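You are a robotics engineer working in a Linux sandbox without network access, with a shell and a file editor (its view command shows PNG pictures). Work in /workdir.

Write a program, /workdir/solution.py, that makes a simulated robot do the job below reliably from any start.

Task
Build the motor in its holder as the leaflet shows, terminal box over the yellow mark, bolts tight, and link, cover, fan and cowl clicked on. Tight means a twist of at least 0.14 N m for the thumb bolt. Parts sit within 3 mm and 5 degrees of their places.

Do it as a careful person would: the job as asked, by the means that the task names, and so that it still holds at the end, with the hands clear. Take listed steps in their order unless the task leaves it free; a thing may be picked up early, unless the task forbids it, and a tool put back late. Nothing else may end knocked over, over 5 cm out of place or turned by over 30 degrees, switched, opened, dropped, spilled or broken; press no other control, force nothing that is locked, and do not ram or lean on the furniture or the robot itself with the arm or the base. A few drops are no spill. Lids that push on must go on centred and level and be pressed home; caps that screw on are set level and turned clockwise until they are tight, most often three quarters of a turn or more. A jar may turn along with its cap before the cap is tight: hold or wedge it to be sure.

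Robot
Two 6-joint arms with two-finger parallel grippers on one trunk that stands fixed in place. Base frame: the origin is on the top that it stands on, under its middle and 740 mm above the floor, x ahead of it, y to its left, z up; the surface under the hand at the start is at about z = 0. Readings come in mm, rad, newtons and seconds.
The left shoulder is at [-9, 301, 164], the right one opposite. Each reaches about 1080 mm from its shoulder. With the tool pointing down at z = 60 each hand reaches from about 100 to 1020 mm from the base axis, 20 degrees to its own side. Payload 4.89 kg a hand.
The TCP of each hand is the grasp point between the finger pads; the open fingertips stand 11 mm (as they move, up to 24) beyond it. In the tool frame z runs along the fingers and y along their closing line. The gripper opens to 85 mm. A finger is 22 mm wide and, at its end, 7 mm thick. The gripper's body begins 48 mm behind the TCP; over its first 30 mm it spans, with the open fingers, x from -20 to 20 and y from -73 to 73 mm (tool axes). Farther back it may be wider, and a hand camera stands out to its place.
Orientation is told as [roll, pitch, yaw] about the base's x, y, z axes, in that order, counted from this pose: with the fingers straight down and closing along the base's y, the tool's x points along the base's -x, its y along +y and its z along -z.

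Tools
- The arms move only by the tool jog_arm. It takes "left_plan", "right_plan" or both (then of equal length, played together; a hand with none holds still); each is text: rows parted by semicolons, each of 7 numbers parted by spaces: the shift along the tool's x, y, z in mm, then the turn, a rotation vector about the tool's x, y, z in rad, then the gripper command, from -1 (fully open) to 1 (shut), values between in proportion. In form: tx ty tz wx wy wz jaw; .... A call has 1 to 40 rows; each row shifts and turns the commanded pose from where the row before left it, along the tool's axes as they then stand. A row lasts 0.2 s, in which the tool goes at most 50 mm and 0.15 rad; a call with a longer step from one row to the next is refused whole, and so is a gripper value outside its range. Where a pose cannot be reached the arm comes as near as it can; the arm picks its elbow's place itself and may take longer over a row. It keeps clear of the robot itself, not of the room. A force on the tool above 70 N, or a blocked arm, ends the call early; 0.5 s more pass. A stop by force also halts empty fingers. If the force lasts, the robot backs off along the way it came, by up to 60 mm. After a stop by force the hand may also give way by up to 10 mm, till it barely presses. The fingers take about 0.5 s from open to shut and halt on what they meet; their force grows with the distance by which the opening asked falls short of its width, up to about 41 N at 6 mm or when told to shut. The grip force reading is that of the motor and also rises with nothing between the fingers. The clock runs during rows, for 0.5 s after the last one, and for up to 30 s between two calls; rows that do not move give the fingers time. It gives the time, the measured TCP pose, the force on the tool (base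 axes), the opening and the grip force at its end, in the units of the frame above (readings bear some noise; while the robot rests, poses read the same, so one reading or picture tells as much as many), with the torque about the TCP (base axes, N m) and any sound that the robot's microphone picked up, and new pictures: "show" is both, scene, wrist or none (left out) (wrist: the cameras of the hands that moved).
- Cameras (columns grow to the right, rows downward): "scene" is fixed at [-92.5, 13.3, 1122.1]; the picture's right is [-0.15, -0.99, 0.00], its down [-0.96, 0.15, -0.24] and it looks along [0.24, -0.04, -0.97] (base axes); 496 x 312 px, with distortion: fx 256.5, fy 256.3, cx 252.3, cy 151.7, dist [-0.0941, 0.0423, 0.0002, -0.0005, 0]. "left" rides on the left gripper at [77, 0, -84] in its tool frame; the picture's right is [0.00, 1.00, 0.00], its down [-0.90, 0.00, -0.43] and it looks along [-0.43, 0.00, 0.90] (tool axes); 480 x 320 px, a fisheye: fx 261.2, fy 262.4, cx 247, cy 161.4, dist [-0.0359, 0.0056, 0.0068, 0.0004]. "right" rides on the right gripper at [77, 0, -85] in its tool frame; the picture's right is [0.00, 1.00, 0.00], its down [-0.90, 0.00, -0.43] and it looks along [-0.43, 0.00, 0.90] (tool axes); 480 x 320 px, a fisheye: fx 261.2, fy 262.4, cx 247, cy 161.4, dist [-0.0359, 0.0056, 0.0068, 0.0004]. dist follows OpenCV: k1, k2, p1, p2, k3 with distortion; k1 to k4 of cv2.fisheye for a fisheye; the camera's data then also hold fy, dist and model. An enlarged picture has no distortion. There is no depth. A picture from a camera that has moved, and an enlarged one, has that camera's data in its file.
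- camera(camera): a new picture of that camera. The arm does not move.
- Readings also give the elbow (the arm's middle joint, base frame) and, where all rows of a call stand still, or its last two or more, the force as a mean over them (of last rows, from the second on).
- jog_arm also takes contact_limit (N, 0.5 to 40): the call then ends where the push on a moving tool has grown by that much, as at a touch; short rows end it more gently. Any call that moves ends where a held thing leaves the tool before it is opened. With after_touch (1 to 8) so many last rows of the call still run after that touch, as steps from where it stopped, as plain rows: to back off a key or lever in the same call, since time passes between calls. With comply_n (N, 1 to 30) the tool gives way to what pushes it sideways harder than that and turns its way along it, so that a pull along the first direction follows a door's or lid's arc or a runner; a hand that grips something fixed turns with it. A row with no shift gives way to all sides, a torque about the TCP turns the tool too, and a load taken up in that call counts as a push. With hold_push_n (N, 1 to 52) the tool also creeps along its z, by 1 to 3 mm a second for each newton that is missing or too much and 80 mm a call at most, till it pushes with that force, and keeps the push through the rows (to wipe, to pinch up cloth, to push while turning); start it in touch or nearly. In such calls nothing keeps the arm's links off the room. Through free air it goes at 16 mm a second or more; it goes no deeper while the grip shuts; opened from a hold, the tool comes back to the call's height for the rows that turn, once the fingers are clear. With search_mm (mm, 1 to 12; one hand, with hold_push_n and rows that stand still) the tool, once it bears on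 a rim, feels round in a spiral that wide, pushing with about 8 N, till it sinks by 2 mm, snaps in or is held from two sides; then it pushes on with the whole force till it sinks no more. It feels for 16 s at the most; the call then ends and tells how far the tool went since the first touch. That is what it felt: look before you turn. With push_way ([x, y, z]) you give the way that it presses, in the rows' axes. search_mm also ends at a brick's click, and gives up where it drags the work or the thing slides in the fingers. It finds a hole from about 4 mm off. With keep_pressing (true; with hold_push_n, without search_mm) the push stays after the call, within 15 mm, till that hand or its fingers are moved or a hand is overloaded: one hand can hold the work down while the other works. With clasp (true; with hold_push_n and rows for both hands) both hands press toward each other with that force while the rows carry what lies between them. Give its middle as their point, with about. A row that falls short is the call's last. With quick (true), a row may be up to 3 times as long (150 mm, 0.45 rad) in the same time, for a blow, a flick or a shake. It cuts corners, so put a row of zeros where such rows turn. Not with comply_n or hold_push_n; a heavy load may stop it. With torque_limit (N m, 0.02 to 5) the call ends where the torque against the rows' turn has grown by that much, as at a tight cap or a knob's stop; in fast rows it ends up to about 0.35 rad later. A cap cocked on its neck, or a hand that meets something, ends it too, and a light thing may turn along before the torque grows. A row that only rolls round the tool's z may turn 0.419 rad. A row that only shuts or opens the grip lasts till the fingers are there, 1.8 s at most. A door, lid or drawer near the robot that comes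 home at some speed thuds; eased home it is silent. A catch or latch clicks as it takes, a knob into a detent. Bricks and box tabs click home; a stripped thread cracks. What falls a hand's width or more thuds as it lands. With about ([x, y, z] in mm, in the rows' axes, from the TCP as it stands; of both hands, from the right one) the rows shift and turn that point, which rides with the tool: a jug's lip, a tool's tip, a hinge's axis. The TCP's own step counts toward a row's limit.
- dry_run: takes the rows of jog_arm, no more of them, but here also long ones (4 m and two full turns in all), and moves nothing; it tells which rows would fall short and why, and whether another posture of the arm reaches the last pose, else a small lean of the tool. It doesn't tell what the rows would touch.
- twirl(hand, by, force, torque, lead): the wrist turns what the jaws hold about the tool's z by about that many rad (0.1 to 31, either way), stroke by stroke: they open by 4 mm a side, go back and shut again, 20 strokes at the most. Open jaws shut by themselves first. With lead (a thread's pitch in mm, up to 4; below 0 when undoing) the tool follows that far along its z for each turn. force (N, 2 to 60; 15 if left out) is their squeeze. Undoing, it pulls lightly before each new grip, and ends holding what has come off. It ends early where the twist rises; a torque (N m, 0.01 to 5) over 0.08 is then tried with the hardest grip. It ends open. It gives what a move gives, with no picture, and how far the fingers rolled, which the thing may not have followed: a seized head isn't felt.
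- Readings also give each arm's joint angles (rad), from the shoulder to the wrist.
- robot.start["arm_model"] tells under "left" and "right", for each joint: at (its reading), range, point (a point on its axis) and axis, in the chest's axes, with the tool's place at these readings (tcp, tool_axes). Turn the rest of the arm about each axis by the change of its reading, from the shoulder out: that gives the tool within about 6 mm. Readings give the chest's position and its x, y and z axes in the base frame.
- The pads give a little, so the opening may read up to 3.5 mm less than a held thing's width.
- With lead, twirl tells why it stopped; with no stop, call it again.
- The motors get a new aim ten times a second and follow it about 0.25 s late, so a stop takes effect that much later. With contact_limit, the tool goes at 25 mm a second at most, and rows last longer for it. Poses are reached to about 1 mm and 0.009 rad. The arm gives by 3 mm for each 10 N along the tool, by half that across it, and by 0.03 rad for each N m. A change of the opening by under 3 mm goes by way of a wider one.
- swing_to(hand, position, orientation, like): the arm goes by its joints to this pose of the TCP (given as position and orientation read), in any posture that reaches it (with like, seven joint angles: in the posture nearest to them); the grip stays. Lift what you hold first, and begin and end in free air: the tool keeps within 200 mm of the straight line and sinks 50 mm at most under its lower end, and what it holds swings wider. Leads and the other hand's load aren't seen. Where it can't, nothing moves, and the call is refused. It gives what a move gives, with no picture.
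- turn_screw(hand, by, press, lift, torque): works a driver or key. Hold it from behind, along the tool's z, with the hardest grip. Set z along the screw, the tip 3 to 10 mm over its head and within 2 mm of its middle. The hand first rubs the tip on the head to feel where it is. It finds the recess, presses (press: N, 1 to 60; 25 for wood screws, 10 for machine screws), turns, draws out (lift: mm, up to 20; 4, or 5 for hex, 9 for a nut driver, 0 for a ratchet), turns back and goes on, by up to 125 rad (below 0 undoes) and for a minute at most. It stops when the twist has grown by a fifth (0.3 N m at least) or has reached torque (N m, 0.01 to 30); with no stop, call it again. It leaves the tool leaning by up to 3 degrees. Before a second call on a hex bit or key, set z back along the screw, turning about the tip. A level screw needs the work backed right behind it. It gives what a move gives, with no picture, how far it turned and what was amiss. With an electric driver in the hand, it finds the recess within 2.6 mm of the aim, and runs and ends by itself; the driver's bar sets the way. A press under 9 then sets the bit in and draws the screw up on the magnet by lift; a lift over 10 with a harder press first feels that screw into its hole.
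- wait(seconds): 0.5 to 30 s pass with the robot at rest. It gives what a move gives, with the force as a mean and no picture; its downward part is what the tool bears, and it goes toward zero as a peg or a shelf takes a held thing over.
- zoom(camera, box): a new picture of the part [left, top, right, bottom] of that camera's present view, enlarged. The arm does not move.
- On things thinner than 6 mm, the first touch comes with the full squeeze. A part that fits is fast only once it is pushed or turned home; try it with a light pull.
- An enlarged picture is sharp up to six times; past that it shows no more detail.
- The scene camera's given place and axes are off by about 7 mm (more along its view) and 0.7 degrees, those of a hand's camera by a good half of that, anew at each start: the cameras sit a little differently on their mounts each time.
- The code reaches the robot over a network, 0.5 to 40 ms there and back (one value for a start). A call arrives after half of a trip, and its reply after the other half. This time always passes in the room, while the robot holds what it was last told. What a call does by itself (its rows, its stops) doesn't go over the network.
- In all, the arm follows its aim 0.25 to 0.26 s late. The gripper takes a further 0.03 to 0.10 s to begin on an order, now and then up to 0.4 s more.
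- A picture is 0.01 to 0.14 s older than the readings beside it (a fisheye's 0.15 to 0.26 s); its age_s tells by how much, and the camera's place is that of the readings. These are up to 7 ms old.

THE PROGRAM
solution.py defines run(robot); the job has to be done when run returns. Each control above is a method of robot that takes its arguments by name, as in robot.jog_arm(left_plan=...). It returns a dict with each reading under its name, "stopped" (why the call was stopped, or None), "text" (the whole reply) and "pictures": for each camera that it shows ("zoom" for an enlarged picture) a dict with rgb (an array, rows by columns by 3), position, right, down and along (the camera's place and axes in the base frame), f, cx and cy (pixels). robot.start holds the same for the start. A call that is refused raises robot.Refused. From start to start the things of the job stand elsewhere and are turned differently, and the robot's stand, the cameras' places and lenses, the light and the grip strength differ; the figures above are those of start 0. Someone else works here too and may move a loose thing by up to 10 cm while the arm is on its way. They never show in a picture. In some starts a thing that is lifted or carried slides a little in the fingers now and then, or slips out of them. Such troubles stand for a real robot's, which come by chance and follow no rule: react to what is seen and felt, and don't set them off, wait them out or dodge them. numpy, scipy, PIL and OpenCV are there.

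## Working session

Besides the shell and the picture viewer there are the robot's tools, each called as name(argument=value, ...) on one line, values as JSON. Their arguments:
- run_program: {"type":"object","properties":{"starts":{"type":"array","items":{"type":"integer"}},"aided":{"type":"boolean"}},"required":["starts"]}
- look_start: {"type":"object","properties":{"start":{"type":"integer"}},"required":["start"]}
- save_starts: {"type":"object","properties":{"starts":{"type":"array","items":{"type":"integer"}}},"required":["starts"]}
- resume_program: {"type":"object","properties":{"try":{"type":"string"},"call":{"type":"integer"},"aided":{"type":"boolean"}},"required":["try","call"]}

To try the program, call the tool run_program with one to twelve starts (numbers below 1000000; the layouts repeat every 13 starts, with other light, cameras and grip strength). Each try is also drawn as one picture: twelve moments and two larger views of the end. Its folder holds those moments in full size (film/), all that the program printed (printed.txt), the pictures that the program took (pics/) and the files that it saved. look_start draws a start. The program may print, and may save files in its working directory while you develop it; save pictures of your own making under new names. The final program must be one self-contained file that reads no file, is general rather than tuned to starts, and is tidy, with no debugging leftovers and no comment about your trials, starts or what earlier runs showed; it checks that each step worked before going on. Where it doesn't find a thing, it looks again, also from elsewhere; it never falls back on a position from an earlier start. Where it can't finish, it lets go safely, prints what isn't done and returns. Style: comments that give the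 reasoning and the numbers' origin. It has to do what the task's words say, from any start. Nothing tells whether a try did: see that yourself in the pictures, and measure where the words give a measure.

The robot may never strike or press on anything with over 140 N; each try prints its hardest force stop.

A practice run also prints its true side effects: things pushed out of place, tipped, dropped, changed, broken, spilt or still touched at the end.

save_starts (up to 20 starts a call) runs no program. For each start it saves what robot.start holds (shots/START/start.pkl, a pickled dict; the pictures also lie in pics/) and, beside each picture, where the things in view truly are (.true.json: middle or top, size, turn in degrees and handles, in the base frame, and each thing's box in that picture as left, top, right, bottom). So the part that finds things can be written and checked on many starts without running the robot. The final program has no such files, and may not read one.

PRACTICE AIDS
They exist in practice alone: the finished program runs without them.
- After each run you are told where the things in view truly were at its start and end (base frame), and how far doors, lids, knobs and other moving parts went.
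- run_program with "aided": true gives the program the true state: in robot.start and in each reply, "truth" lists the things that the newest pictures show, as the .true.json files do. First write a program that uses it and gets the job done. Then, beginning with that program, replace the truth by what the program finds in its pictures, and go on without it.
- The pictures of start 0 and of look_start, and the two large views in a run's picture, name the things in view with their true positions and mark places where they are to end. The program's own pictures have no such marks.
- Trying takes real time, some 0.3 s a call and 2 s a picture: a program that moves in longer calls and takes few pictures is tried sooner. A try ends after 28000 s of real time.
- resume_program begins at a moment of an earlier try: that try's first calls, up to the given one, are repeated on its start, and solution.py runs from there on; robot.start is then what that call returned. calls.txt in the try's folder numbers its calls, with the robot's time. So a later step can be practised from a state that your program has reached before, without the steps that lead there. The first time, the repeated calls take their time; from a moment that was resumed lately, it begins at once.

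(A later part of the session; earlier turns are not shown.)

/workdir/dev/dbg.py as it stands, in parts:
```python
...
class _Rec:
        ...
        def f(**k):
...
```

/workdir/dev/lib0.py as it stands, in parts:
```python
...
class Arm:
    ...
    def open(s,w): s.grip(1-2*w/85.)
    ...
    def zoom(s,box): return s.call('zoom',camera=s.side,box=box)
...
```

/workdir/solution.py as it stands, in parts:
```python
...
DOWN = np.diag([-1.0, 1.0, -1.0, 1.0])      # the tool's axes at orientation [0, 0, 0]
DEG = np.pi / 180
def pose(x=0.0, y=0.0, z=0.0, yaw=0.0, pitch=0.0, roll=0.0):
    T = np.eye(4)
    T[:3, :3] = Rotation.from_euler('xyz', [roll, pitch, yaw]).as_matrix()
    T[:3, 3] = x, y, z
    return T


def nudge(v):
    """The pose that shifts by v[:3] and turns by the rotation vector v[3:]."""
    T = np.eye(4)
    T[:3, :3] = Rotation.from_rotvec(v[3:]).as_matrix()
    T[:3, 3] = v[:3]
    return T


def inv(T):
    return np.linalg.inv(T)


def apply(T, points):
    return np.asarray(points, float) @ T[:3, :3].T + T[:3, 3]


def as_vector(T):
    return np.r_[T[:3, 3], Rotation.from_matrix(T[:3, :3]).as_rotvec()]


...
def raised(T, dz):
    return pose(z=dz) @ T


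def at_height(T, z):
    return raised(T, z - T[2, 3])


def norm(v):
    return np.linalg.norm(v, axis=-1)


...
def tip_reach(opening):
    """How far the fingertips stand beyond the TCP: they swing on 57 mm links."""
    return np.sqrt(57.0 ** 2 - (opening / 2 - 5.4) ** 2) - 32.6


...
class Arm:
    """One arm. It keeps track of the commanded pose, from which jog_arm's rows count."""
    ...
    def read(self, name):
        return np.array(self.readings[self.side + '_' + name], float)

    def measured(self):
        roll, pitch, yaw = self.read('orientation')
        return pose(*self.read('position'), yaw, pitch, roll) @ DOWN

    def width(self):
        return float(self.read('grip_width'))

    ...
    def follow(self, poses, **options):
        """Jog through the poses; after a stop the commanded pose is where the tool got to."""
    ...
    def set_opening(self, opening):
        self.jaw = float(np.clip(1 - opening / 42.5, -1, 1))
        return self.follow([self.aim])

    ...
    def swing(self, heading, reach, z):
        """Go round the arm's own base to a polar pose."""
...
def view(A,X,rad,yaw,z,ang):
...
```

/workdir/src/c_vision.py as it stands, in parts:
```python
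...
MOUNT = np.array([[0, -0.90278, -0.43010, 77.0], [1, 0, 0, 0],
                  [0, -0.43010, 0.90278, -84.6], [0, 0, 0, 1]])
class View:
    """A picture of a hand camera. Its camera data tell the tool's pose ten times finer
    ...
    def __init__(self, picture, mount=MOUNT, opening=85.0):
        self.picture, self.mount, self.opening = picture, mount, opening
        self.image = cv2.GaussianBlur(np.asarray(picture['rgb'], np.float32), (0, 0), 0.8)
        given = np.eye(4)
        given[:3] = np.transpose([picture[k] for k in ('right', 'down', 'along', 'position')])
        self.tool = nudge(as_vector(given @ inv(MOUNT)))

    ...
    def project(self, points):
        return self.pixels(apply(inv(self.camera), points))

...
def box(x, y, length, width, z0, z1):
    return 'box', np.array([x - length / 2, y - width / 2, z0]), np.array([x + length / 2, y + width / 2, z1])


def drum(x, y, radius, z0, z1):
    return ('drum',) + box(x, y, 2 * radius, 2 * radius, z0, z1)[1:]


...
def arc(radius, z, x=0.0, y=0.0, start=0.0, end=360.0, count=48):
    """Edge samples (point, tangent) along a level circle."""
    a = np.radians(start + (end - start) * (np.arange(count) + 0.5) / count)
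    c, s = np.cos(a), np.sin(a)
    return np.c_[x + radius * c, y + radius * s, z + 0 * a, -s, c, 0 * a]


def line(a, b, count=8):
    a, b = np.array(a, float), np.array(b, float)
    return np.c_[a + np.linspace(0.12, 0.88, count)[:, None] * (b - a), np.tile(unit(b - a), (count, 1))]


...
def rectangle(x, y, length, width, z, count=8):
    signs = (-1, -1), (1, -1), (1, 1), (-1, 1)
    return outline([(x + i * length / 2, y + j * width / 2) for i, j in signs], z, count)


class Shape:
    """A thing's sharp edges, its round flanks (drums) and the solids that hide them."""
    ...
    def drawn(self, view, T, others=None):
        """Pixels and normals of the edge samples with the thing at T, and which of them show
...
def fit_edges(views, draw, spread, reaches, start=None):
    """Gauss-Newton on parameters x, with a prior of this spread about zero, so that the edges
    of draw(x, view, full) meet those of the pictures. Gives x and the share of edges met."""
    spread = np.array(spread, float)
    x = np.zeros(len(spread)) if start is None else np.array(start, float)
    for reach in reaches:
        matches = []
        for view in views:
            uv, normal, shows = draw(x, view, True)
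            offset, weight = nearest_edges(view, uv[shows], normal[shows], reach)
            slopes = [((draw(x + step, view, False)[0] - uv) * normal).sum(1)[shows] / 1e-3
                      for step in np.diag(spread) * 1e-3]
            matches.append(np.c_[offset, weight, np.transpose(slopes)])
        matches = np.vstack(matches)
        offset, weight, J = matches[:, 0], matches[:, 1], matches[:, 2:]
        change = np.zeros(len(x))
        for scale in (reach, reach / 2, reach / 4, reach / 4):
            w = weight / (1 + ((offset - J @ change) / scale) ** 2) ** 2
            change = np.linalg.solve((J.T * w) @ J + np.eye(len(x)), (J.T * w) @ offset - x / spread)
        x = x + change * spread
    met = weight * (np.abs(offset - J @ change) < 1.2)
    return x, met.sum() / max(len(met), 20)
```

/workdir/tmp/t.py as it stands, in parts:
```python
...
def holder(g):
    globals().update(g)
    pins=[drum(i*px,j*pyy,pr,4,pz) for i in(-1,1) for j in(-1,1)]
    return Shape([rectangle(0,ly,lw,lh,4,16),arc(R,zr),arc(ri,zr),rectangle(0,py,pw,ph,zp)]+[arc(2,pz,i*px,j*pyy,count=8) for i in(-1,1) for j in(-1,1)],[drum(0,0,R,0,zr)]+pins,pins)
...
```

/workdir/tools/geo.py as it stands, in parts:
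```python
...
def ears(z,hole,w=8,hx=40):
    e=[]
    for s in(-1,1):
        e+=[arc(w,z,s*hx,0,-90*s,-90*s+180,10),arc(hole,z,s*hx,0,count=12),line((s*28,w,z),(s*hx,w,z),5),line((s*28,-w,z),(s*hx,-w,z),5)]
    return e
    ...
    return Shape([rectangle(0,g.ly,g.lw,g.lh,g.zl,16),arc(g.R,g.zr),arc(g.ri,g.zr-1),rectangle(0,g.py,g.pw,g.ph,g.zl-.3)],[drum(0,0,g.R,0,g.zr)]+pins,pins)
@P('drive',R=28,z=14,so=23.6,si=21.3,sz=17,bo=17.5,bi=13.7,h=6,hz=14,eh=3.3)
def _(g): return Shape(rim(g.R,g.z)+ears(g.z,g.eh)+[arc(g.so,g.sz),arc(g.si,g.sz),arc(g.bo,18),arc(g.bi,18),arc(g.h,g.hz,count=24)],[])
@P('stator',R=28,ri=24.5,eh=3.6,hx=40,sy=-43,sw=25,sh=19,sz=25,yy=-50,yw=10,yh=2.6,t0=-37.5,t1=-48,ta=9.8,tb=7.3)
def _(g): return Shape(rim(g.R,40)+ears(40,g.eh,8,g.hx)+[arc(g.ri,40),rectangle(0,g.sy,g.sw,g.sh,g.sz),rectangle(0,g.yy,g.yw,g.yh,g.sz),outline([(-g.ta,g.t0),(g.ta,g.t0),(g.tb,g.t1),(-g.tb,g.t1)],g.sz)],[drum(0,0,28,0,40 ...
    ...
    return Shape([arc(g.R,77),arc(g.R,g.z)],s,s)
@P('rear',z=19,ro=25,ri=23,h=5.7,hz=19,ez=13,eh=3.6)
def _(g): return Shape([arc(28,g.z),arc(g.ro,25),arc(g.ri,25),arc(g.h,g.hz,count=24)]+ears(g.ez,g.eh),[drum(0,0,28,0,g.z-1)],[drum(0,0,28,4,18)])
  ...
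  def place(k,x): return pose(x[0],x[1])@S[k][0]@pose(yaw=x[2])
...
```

View /workdir/tmp/a.png

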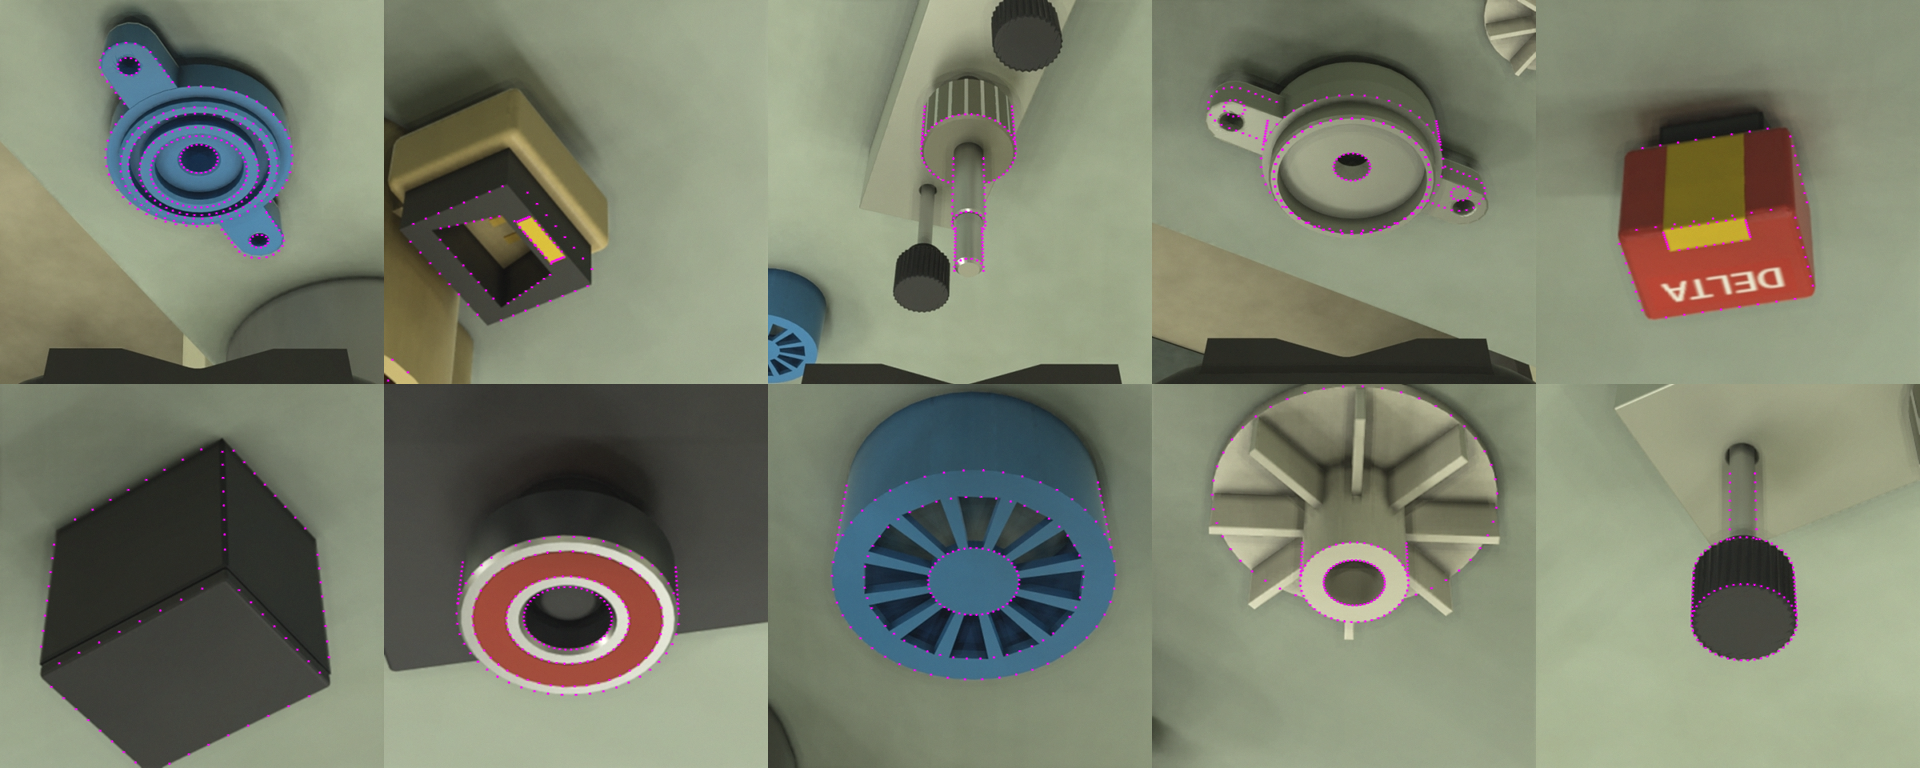

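```bash
cd /workdir; sed -i "s/ez=13,eh=3.6/ez=19,eh=3.6/; s/@P('rear',z=19,ro=25,ri=23,h=5.7,hz=19/@P('rear',z=19,ro=25.3,ri=23,h=5.7,hz=19/; s/sy=-43,sw=25,sh=19,sz=25,yy=-50,yw=10,yh=2.6,t0=-37.5,t1=-48/sy=-41.5,sw=25,sh=18,sz=25,yy=-48.8,yw=10,yh=2.6,t0=-35.5,t1=-47.4/; s/@P('drive',R=28,z=14,so=23.6,si=21.3,sz=17,bo=17.5,bi=13.7,h=6,hz=14,eh=3.3)/@P('drive',R=28,z=12.5,ez=13,so=23.6,si=21.3,sz=16,bo=17.5,bi=14.2,h=5.8,hz=12,eh=3.1)/; s/ears(g.z,g.eh)/ears(g.ez,g.eh)/" tools/geo.py; python3 tools/geo.py | grep -E "^(rear|stator|drive)"
cat >> src/c_vision.py <<'E'
def likely_shifts(view, uv, normal, reach):
    """Slide the drawn edges over the picture by up to reach pixels: the best (score, shift)s."""
    if not hasattr(view, 'tensor'):
        tone = cv2.GaussianBlur(16 * np.sqrt(view.image + 4), (0, 0), 1.0)
        gy, gx = np.gradient(tone, axis=(0, 1))
        view.tensor = np.dstack([(gx * gx).sum(2), 2 * (gx * gy).sum(2), (gy * gy).sum(2)])
    r = int(reach)
    tensor = np.pad(view.tensor, ((r, r), (r, r), (0, 0)))
    total = np.zeros((2 * r + 1, 2 * r + 1), np.float32)
    for (j, i), (nx, ny) in zip(np.round(uv).astype(int), normal):
        patch = tensor[i:i + 2 * r + 1, j:j + 2 * r + 1]
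        across = patch @ np.float32([nx * nx, nx * ny, ny * ny])
        whole = patch[..., 0] + patch[..., 2]
        total += across / (across + 12 * (whole - across) + 9)    # strong, and the right way round
    rows, columns = np.nonzero(total == cv2.dilate(total, np.ones((7, 7))))
    best = np.argsort(-total[rows, columns])[:2]
    return [(total[i, j] / max(len(uv), 20), np.array([j - r, i - r]))
            for i, j in zip(rows[best], columns[best])]


def locate(view, shape, guesses, reach, spread, others=()):
    """The pose that fits the picture best, within reach (mm) of one of the guesses, and the share
    of its edges met. spread: how far x, y, z and the turns about them may change, in base axes."""
    spread = np.maximum(spread, 1e-5)
    middle = shape.edges[:, :3].mean(0)

    def varied(T, x):
        pivot = pose(*apply(T, middle))
        return pivot @ nudge(x) @ inv(pivot) @ T

    starts = []
    for T in guesses:
        uv, normal, shows = shape.drawn(view, T, others)
        at = apply(T, middle)
        slopes = (view.project(at + np.eye(3)) - view.project(at)).T
        pixels = min(reach * norm(slopes).max() + 2, 100)
        for score, shift in likely_shifts(view, uv[shows], normal[shows], pixels):
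            move = spread[:3] * (np.linalg.pinv(slopes * spread[:3]) @ shift)
            starts.append((score, pose(*move) @ T))
    fits = []
    for _, T in sorted(starts, key=lambda s: -s[0])[:4]:
        def draw(x, v, full):
            return shape.drawn(v, varied(T, x), others if full else None)
        x, share = fit_edges([view], draw, spread, (8, 6, 4, 3, 2.5))
        fits.append((varied(T, x), share))
    return max(fits, key=lambda f: f[1])


E
cat > src/d_parts.py <<'E'
# ---------------------------------------------------------------------------
# The kit. Sizes are measured in enlarged pictures. Each part's frame has its origin under its
# middle, z up, x along the ears and the terminal box (or the yellow mark) toward -y.
# ---------------------------------------------------------------------------

BOLT_X, SOCKET_Y = 40.0, -41.5


def eared_edges(z, hole):
    """The outline of a 56 mm disc with its two drilled ears."""
    edges = [arc(28, z, 0, 0, 20, 160, 20), arc(28, z, 0, 0, 200, 340, 20)]
    for s in (-1, 1):
        edges += [arc(8, z, s * BOLT_X, 0, -90 * s, 180 - 90 * s, 10), arc(hole, z, s * BOLT_X, count=12)]
        edges += [line((s * 28, y, z), (s * BOLT_X, y, z), 5) for y in (-8, 8)]
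    return edges


def eared_solids(z):
    return [drum(0, 0, 28, 0, z), box(0, 0, 2 * BOLT_X, 16, 0, z),
            drum(-BOLT_X, 0, 8, 0, z), drum(BOLT_X, 0, 8, 0, z)]


def turned(edges, *drums):
    """A round part from its edges and its steps (radius, z0, z1)."""
    solids = [drum(0, 0, *d) for d in drums]
    return Shape(edges, solids, solids)


def block_edges(length, width, z0, z1):
    corners = [(i * length / 2, j * width / 2) for i in (-1, 1) for j in (-1, 1)]
    return ([rectangle(0, 0, length, width, z, 10) for z in (z0, z1)]
            + [line((*c, z0), (*c, z1), 6) for c in corners])


PINS = [drum(i * 40.1, j * 12.6, 4, 7, 54) for i in (-1, 1) for j in (-1, 1)]
SHAPES = {
    'holder': Shape([rectangle(0, -49.1, 60.3, 18.25, 7.5, 16), rectangle(0, -4.15, 139.8, 108.6, 7.2),
                     arc(30.1, 37.4), arc(19.3, 36.4)], [drum(0, 0, 30.1, 0, 36.4)] + PINS, PINS),
    'drive shield': Shape(eared_edges(12.2, 3.1) + [arc(23.4, 16.1), arc(21.0, 16.1), arc(17.5, 18),
                                                    arc(14.2, 18), arc(5.75, 12.1, count=24)],
                          eared_solids(12.1)),
    'bearing': turned([arc(13, 7.7), arc(11.1, 8), arc(7.2, 8), arc(5.2, 7.7, count=24)], (13, 0, 7.7)),
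    'stator': Shape(eared_edges(40, 3.6) + [arc(24.5, 40), rectangle(0, SOCKET_Y, 25, 19, 25),
                                            rectangle(0, -48.8, 10.1, 2.75, 25, 4)],
                    eared_solids(40) + [box(0, SOCKET_Y, 25, 19, 10, 25)]),
    'link': Shape(block_edges(21.8, 15.9, 7, 19.6) + [rectangle(0, -6, 10.1, 3.8, 20.1)]
                  + [line((x, -8.1, 7), (x, -8.1, 20)) for x in (-5.05, 5.05)],
                  [box(0, 0, 21.8, 15.9, 7, 19.6)]),
    'cover': Shape(block_edges(29.9, 24, 0, 24.5), [box(0, 0, 29.9, 24, 0, 24.5)]),
    'rotor': turned([arc(4, 107, count=16), arc(5, 92.6, count=20), arc(15.85, 63.2)],
                    (3.95, 92.6, 107), (4.96, 63.2, 92.6), (15.85, 42, 63.2)),
    'sleeve': turned([arc(8, 10), arc(5.3, 9.9)], (8, 0, 10)),
    'rear shield': Shape(eared_edges(19, 3.6) + [arc(25.3, 25), arc(23, 25), arc(5.65, 19, count=24)],
                         eared_solids(19)),
    'bolt': turned([arc(9.85, 77), arc(9.85, 65.1)], (9.85, 65.1, 77), (2.8, 32, 65.1)),
    'fan': Shape([arc(7.5, 18), arc(4.25, 18, count=32), arc(21.5, 2)],
                 [drum(0, 0, 7.5, 0, 18), drum(0, 0, 21.5, 0, 2)], [drum(0, 0, 7.5, 10, 18)]),
    'cowl': turned([arc(27.95, 25), arc(9, 25, count=24), arc(21.65, 25)], (27.95, 0, 25)),
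}


class Part:
    """One step of the leaflet.

    seat: the part's place in the holder's frame; entry: how far above it the fit begins;
    width, tips: what the fingers hold, and their tips' height on the part;
    grips: the hand's turns on the part (degrees; none: any); period: the part's symmetry;
    push: the force (N) that seats it; click: it has to click home."""

    def __init__(self, name, kind, radius, height, seat, entry, width, tips, grips=(), period=0,
                 push=8, click=False):
        self.name, self.kind, self.shape = name, kind, SHAPES[kind]
        self.radius, self.height, self.seat, self.entry = radius, height, pose(*seat), entry
        self.width, self.tips, self.grips, self.period = width, tips, grips, period
        self.push, self.click = push, click
        self.place = None           # where it was last seen
        self.fitted = False

    def grip(self, turn, lean=0.0):
        """The tool's pose in the part's frame. It leans about the fingers' closing line."""
        tips = pose(0, 0, self.tips + 11 * abs(np.sin(lean)), turn, lean)
        return tips @ DOWN @ pose(z=-tip_reach(self.width))

    def balls(self):
        """The part as small balls in its own frame."""
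        points = [self.shape.edges[::3, :3]]
        for _, low, high in self.shape.solids:
            middle = (low + high)[:2] / 2
            points.append(np.linspace([*middle, 0], [*middle, high[2]], 6))
        points = np.vstack(points)
        if self.height < 50:
            points = np.r_[points, points[::2] * [1, 1, 0]]
        return np.c_[points, np.full(len(points), 1.0)]


def leaflet_steps():
    return [
        Part('drive shield', 'drive shield', 48, 18, (0, 0, 37.4), 19, 56, 2.5, (0, 180), 180),
        Part('first bearing', 'bearing', 13, 8, (0, 0, 49.5), 6, 26, 3),
        Part('stator', 'stator', 53, 40, (0, 0, 49.5), 7, 56, 27.5, (0, 180), 360),
        Part('link', 'link', 14, 20, (0, SOCKET_Y, 67.5), 7, 22, 9, (90, -90), 360, 20, True),
        Part('cover', 'cover', 20, 25, (0, SOCKET_Y, 67.5), 21, 30, 8, (90, -90), 180, 20, True),
        Part('rotor', 'rotor', 16, 108, (0, 0, 16), 48, 10, 75),
        Part('sleeve', 'sleeve', 8, 10, (0, 0, 79), 46, 16, 3),
        Part('second bearing', 'bearing', 13, 8, (0, 0, 89), 36, 26, 1.5),
        Part('rear shield', 'rear shield', 48, 25, (0, 0, 86), 39, 56, 7, (0, 180), 180),
        Part('first bolt', 'bolt', 10, 77, (-BOLT_X, 0, 40), 66, 20, 67),
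        Part('second bolt', 'bolt', 10, 77, (BOLT_X, 0, 40), 66, 20, 67),
        Part('fan', 'fan', 22, 18, (0, 0, 108), 17, 15, 11, push=20, click=True),
        Part('cowl', 'cowl', 28, 25, (0, 0, 105), 22, 56, 8, push=20, click=True),
    ]


E
cat > dev/e7.py <<'E'
FLAT=[3,3,0,0,0,.05]
class Job:
    def __init__(s,robot):
        s.robot=robot;s.rd=dict(robot.start)
        s.L=Arm(robot,'left',s.rd);s.Q=Arm(robot,'right',s.rd);s.L.other=s.Q;s.Q.other=s.L
        s.L.mount=s.Q.mount=MOUNT;s.parts=leaflet_steps();s.active=None
    def look(s,A,X,rad):
        Xc=apply(inv(A.measured()@A.mount),X);r=np.hypot(*Xc[:2])+1e-9
        u=[247,161]+259*np.arctan2(r,Xc[2])*Xc[:2]/r;h=max(36,261*rad/norm(Xc))
        b=np.clip(np.r_[u-h,u+h],0,[480,320]*2)
        v=View(s.robot.zoom(camera=A.side,box=[int(c) for c in b])['pictures']['zoom'],A.mount,A.width())
        v.tool[:3,3]=A.read('position');return v
    def take(s,A):
        if s.active is A:return
        B=A.other
        B.move(at_height(B.aim,max(400,B.aim[2,3])),step=48);B.swing(-50*DEG,250,620);B.swing(-100*DEG,200,620)
        if s.active is not None: A.swing(-50*DEG,250,620)
        else: A.move(at_height(A.aim,400))
        A.move(pose(220,60*A.sign,400,-A.sign*90*DEG)@DOWN,pose(220,0,200,-A.sign*90*DEG)@DOWN,step=48);s.active=A
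    def settle(s,A,T,tol=.45):
        for i in range(5):
            e=(T-A.measured())[:3,3]
            if norm(e[:2])<tol and abs(e[2])<.8:break
            G=pose(*e)@A.aim
            A.follow([raised(G,2),G,G])
    def pick(s,A,p,turn,lean=0):
        G=p.grip(turn*DEG,lean*DEG)
        base=lambda T:T if p.grips else pose(*T[:3,3])
        T=base(p.place)@G;top=p.place[2,3]+p.height
        A.jaw=-1
        A.move(at_height(A.aim,180),at_height(T,180),at_height(T,top+45))
        v=s.look(A,apply(p.place,[0,0,p.height*.8]),p.radius+14)
        P,q=locate(v,p.shape,[p.place],4,FLAT);print(p.name,'seen',as_vector(P),q,'moved',(P-p.place)[:3,3])
        p.place=P;T=base(P)@G
        A.jaw=1-(p.width+12)/42.5
        H=at_height(T,top+28);A.move(H);s.settle(A,H)
        A.move(pose(*(T-H)[:3,3])@A.aim,step=10)
        A.set_opening(p.width-9);A.follow([A.aim]*2)
        p.held=inv(A.measured())@base(P);p.held[1,3]=0
        A.move(raised(A.aim,40),step=10)
    def inhand(s,A,p):
        v=s.look(A,apply(A.measured()@p.held,[0,0,p.height*.75]),max(p.radius,p.height*.3)+8)
        P,q=locate(v,p.shape,[v.tool@p.held],3,[2,2,2,.03,.03,.03 if p.grips else 0])
        h=inv(v.tool)@P;print(p.name,'in hand',q,'shift',(h-p.held)[:3,3],'rot',as_vector(h@inv(p.held))[3:]/DEG);return h
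    def hover(s,A,p,turn,use=True):
        S=s.holder@p.seat@pose(yaw=turn*DEG)
        T=raised(S,p.entry+12)@inv(p.held);z=max(T[2,3],150+p.tips)
        A.move(at_height(A.aim,z),at_height(T,z),T)
        h=s.inhand(A,p)
        if use: p.held=h
        T=raised(S,p.entry+4)@inv(p.held)
        A.move(T);s.settle(A,T);p.S=S
    def left(s,A,p):
        e=(A.measured()@p.held-p.S)[:3,3];print(p.name,'off seat',e);return e[2]
    def down(s,A,d,step=1.2,**k):
        n=int(np.ceil(abs(d)/step));return A.follow([raised(A.aim,-d*(i+1)/n) for i in range(n)],**k)
    def release(s,A,p,m=10):
        A.set_opening(p.width+m);A.move(at_height(A.aim,max(p.S[2,3]+p.height+50,A.aim[2,3]+40,165 if s.parts[5].fitted else 0)),step=20);A.set_opening(85)
        v=s.look(A,apply(p.S,[0,0,p.height*.8]),max(p.radius+12,30))
        P,q=locate(v,p.shape,[raised(p.S,d) for d in (-3,0,3,6)],3,[2,2,2,.03,.03,.03 if p.grips else 0])
        print(p.name,'result',q,as_vector(inv(s.holder)@P)*[1,1,1,57.3,57.3,57.3]);p.place=P;p.fitted=True
        print('truth',[(t['name'],t['centre'],t['foot_top_z'],t['tilt']) for t in s.robot.truth if np.hypot(*(t['centre'][:2]-s.holder[:2,3]))<60 and p.kind.split()[-1] in t['name']])
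    def save(s,tag):
        _pickle.dump(dict(parts=[{k:v for k,v in p.__dict__.items() if k in('place','held','S','fitted')} for p in s.parts],holder=s.holder,arms=[(a.aim,a.jaw,a.mount) for a in (s.L,s.Q)],active=s.active.side),open(tag+'.pkl','wb'));print('SAVED',tag,s.robot.n)
    def load(s,f):
        d=_pickle.load(open(f,'rb'));s.holder=d['holder']
        for p,q in zip(s.parts,d['parts']):p.__dict__.update(q)
        for a,q in zip((s.L,s.Q),d['arms']):a.aim,a.jaw,a.mount=q
        s.active=s.L if d['active']=='left' else s.Q
def simple(J,A,p,pt,qt,use=True):
    J.take(A);J.pick(A,p,pt);J.hover(A,p,qt,use);J.save('h_'+p.name.replace(' ','_'))
    J.down(A,p.entry+9,contact_limit=6);e=J.left(A,p)
    if p.click:
        for i in range(4): J.down(A,2.5,1);J.left(A,p)
        A.follow([at_height(A.aim,A.measured()[2,3])])
    J.release(A,p);J.save('d_'+p.name.replace(' ','_'))
E
cat > dev/e7a.py <<'E'
def run(robot):
    J=Job(robot);M=_pickle.load(open('/workdir/tmp/m2.pkl','rb'));J.L.mount=M['left'];J.Q.mount=M['right']
    J.holder=pose(198.25,20.1,0,-1.569)
    for p,a in zip(J.parts,[(9,135,0,-91),(272,340,13,0),(303.3,200.2,0,-80),(159,206,0,-79),(74,211,0,-99),(288,-152,4,0),(323,350,13,0),(221,331,13,0),(29,-140,0,-86),(305,-99,4,0),(271,-206,4,0),(99,-171,0,0),(183,-325,0,0)]): p.place=pose(*a[:3],a[3]*DEG)
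    P=J.parts;Q=J.Q
    simple(J,Q,P[0],180,0);simple(J,Q,P[1],90,90);simple(J,Q,P[2],180,0);simple(J,Q,P[3],90,0);simple(J,Q,P[4],-90,180)
    simple(J,Q,P[5],72,90,False)
E
cat src/*.py dev/e7.py dev/e7a.py dev/dbg.py > solution.py
```

```text
drive 0.69 [-0.021  0.084 -0.002] {'R': 28.08, 'z': 13.31, 'ez': 13.05, 'so': 23.29, 'si': 21.0, 'sz': 16.3, 'bo': 17.5, 'bi': 14.24, 'h': 5.73, 'hz': 12.41, 'eh': 3.04}
stator 0.73 [ 0.297 -0.057  0.001] {'R': 27.98, 'ri': 24.47, 'eh': 3.63, 'hx': 40.0, 'sy': -40.83, 'sw': 25.02, 'sh': 18.89, 'sz': 24.94, 'yy': -48.73, 'yw': 10.1, 'yh': 2.78, 't0': -35.51, 't1': -47.34, 'ta': 10.01, 'tb': 7.06}
rear 0.58 [ 1.025  0.028 -0.003] {'z': 20.21, 'ro': 23.51, 'ri': 23.49, 'h': 5.64, 'hz': 20.09, 'ez': 19.8, 'eh': 3.41}
```

run_program(starts=[1], aided=true)

```text
start 1: the program crashed; ended at 15 s after 6 calls; force stops 0; side effects: none; picture: runs/010_start1/film.png
truly, at the start (base frame, mm): drive shield middle [9.0, 135.0, 9.0], turned -91.0 degrees; ball bearing middle [221.0, 331.0, 17.0], turned -79.0 degrees; small stator middle [291.0, 198.0, 20.0], turned -80.0 degrees; rotor middle [288.0, -152.0, 58.0], turned -108.0 degrees; spacer sleeve middle [323.0, 350.0, 18.0], turned -79.0 degrees; ball bearing middle [272.0, 340.0, 17.0], turned -79.0 degrees; rear shield middle [29.0, -140.0, 13.0], turned -86.0 degrees; thumb bolt middle [305.0, -99.0, 42.0], turned -108.0 degrees; thumb bolt middle [271.0, -206.0, 42.0], turned -108.0 degrees; delta link middle [159.0, 206.0, 10.0], turned -79.0 degrees; terminal cover middle [74.0, 211.0, 13.0], turned -99.0 degrees; fan middle [99.0, -171.0, 9.0], turned -93.0 degrees; fan cowl middle [183.0, -325.0, 13.0], turned -63.0 degrees; leaflet middle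 [508.0, 61.0, 133.0], turned -96.0 degrees; safety goggles middle [528.0, -440.0, 37.0], turned -105.0 degrees; drilled block middle [288.0, -152.0, 17.0], turned -108.0 degrees
truly, at the end (base frame, mm): drive shield middle [9.0, 135.0, 9.0], turned -91.0 degrees; ball bearing middle [221.0, 331.0, 17.0], turned -79.0 degrees; small stator middle [291.0, 198.0, 20.0], turned -80.0 degrees; rotor middle [288.0, -152.0, 58.0], turned -108.0 degrees; spacer sleeve middle [323.0, 350.0, 18.0], turned -79.0 degrees; ball bearing middle [272.0, 340.0, 17.0], turned -79.0 degrees; rear shield middle [29.0, -140.0, 13.0], turned -86.0 degrees; thumb bolt middle [305.0, -99.0, 42.0], turned -108.0 degrees; thumb bolt middle [271.0, -206.0, 42.0], turned -108.0 degrees; delta link middle [159.0, 206.0, 10.0], turned -79.0 degrees; terminal cover middle [74.0, 211.0, 13.0], turned -99.0 degrees; fan middle [99.0, -171.0, 9.0], turned -93.0 degrees; fan cowl middle [183.0, -325.0, 13.0], turned -63.0 degrees; bearing plate middle [272.0, 340.0, 9.0], turned -79.0 degrees; drilled block middle [288.0, -152.0, 17.0], turned -108.0 degrees
real time 14 cpu 0

Traceback (most recent call last):
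  File "solution.py", line 714, in run
    try: _run(_Rec(robot))
         ~~~~^^^^^^^^^^^^^
  File "solution.py", line 683, in run
    simple(J,Q,P[0],180,0);simple(J,Q,P[1],90,90);simple(J,Q,P[2],180,0);simple(J,Q,P[3],90,0);simple(J,Q,P[4],-90,180)
    ~~~~~~^^^^^^^^^^^^^^^^
  File "solution.py", line 672, in simple
    J.take(A);J.pick(A,p,pt);J.hover(A,p,qt,use);J.save('h_'+p.name.replace(' ','_'))
              ~~~~~~^^^^^^^^
  File "solution.py", line 632, in pick
    A.move(at_height(A.aim,180),at_height(T,180),at_height(T,top+45))
    ~~~~~~^^^^^^^^^^^^^^^^^^^^^^^^^^^^^^^^^^^^^^^^^^^^^^^^^^^^^^^^^^^
  File "solution.py", line 231, in move
    raise Trouble('the %s arm did not get there: %s' % (self.side, reply['stopped']))
<run_path>.Trouble: the right arm did not get there: None
```

```bash
cd /workdir; cat > tools/o.sh <<'E'
#!/bin/bash
# usage: o.sh run  -> program lines and notable calls
f=$(ls -d /workdir/runs/$(printf %03d $1)_*)/out.txt
grep -E "^[^ ]|stopped|sound|heard|click|contact_limit|hold_push|twirl" $f | sed 's/the force on the tool changed by as much as was asked.*/TOUCH/; s/stopped in row/row/; s/jog_a //; s/, /,/g' | cut -c1-${2:-220}
E
chmod +x tools/o.sh; tools/o.sh 10
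```

```text
real time 14 cpu 0
```

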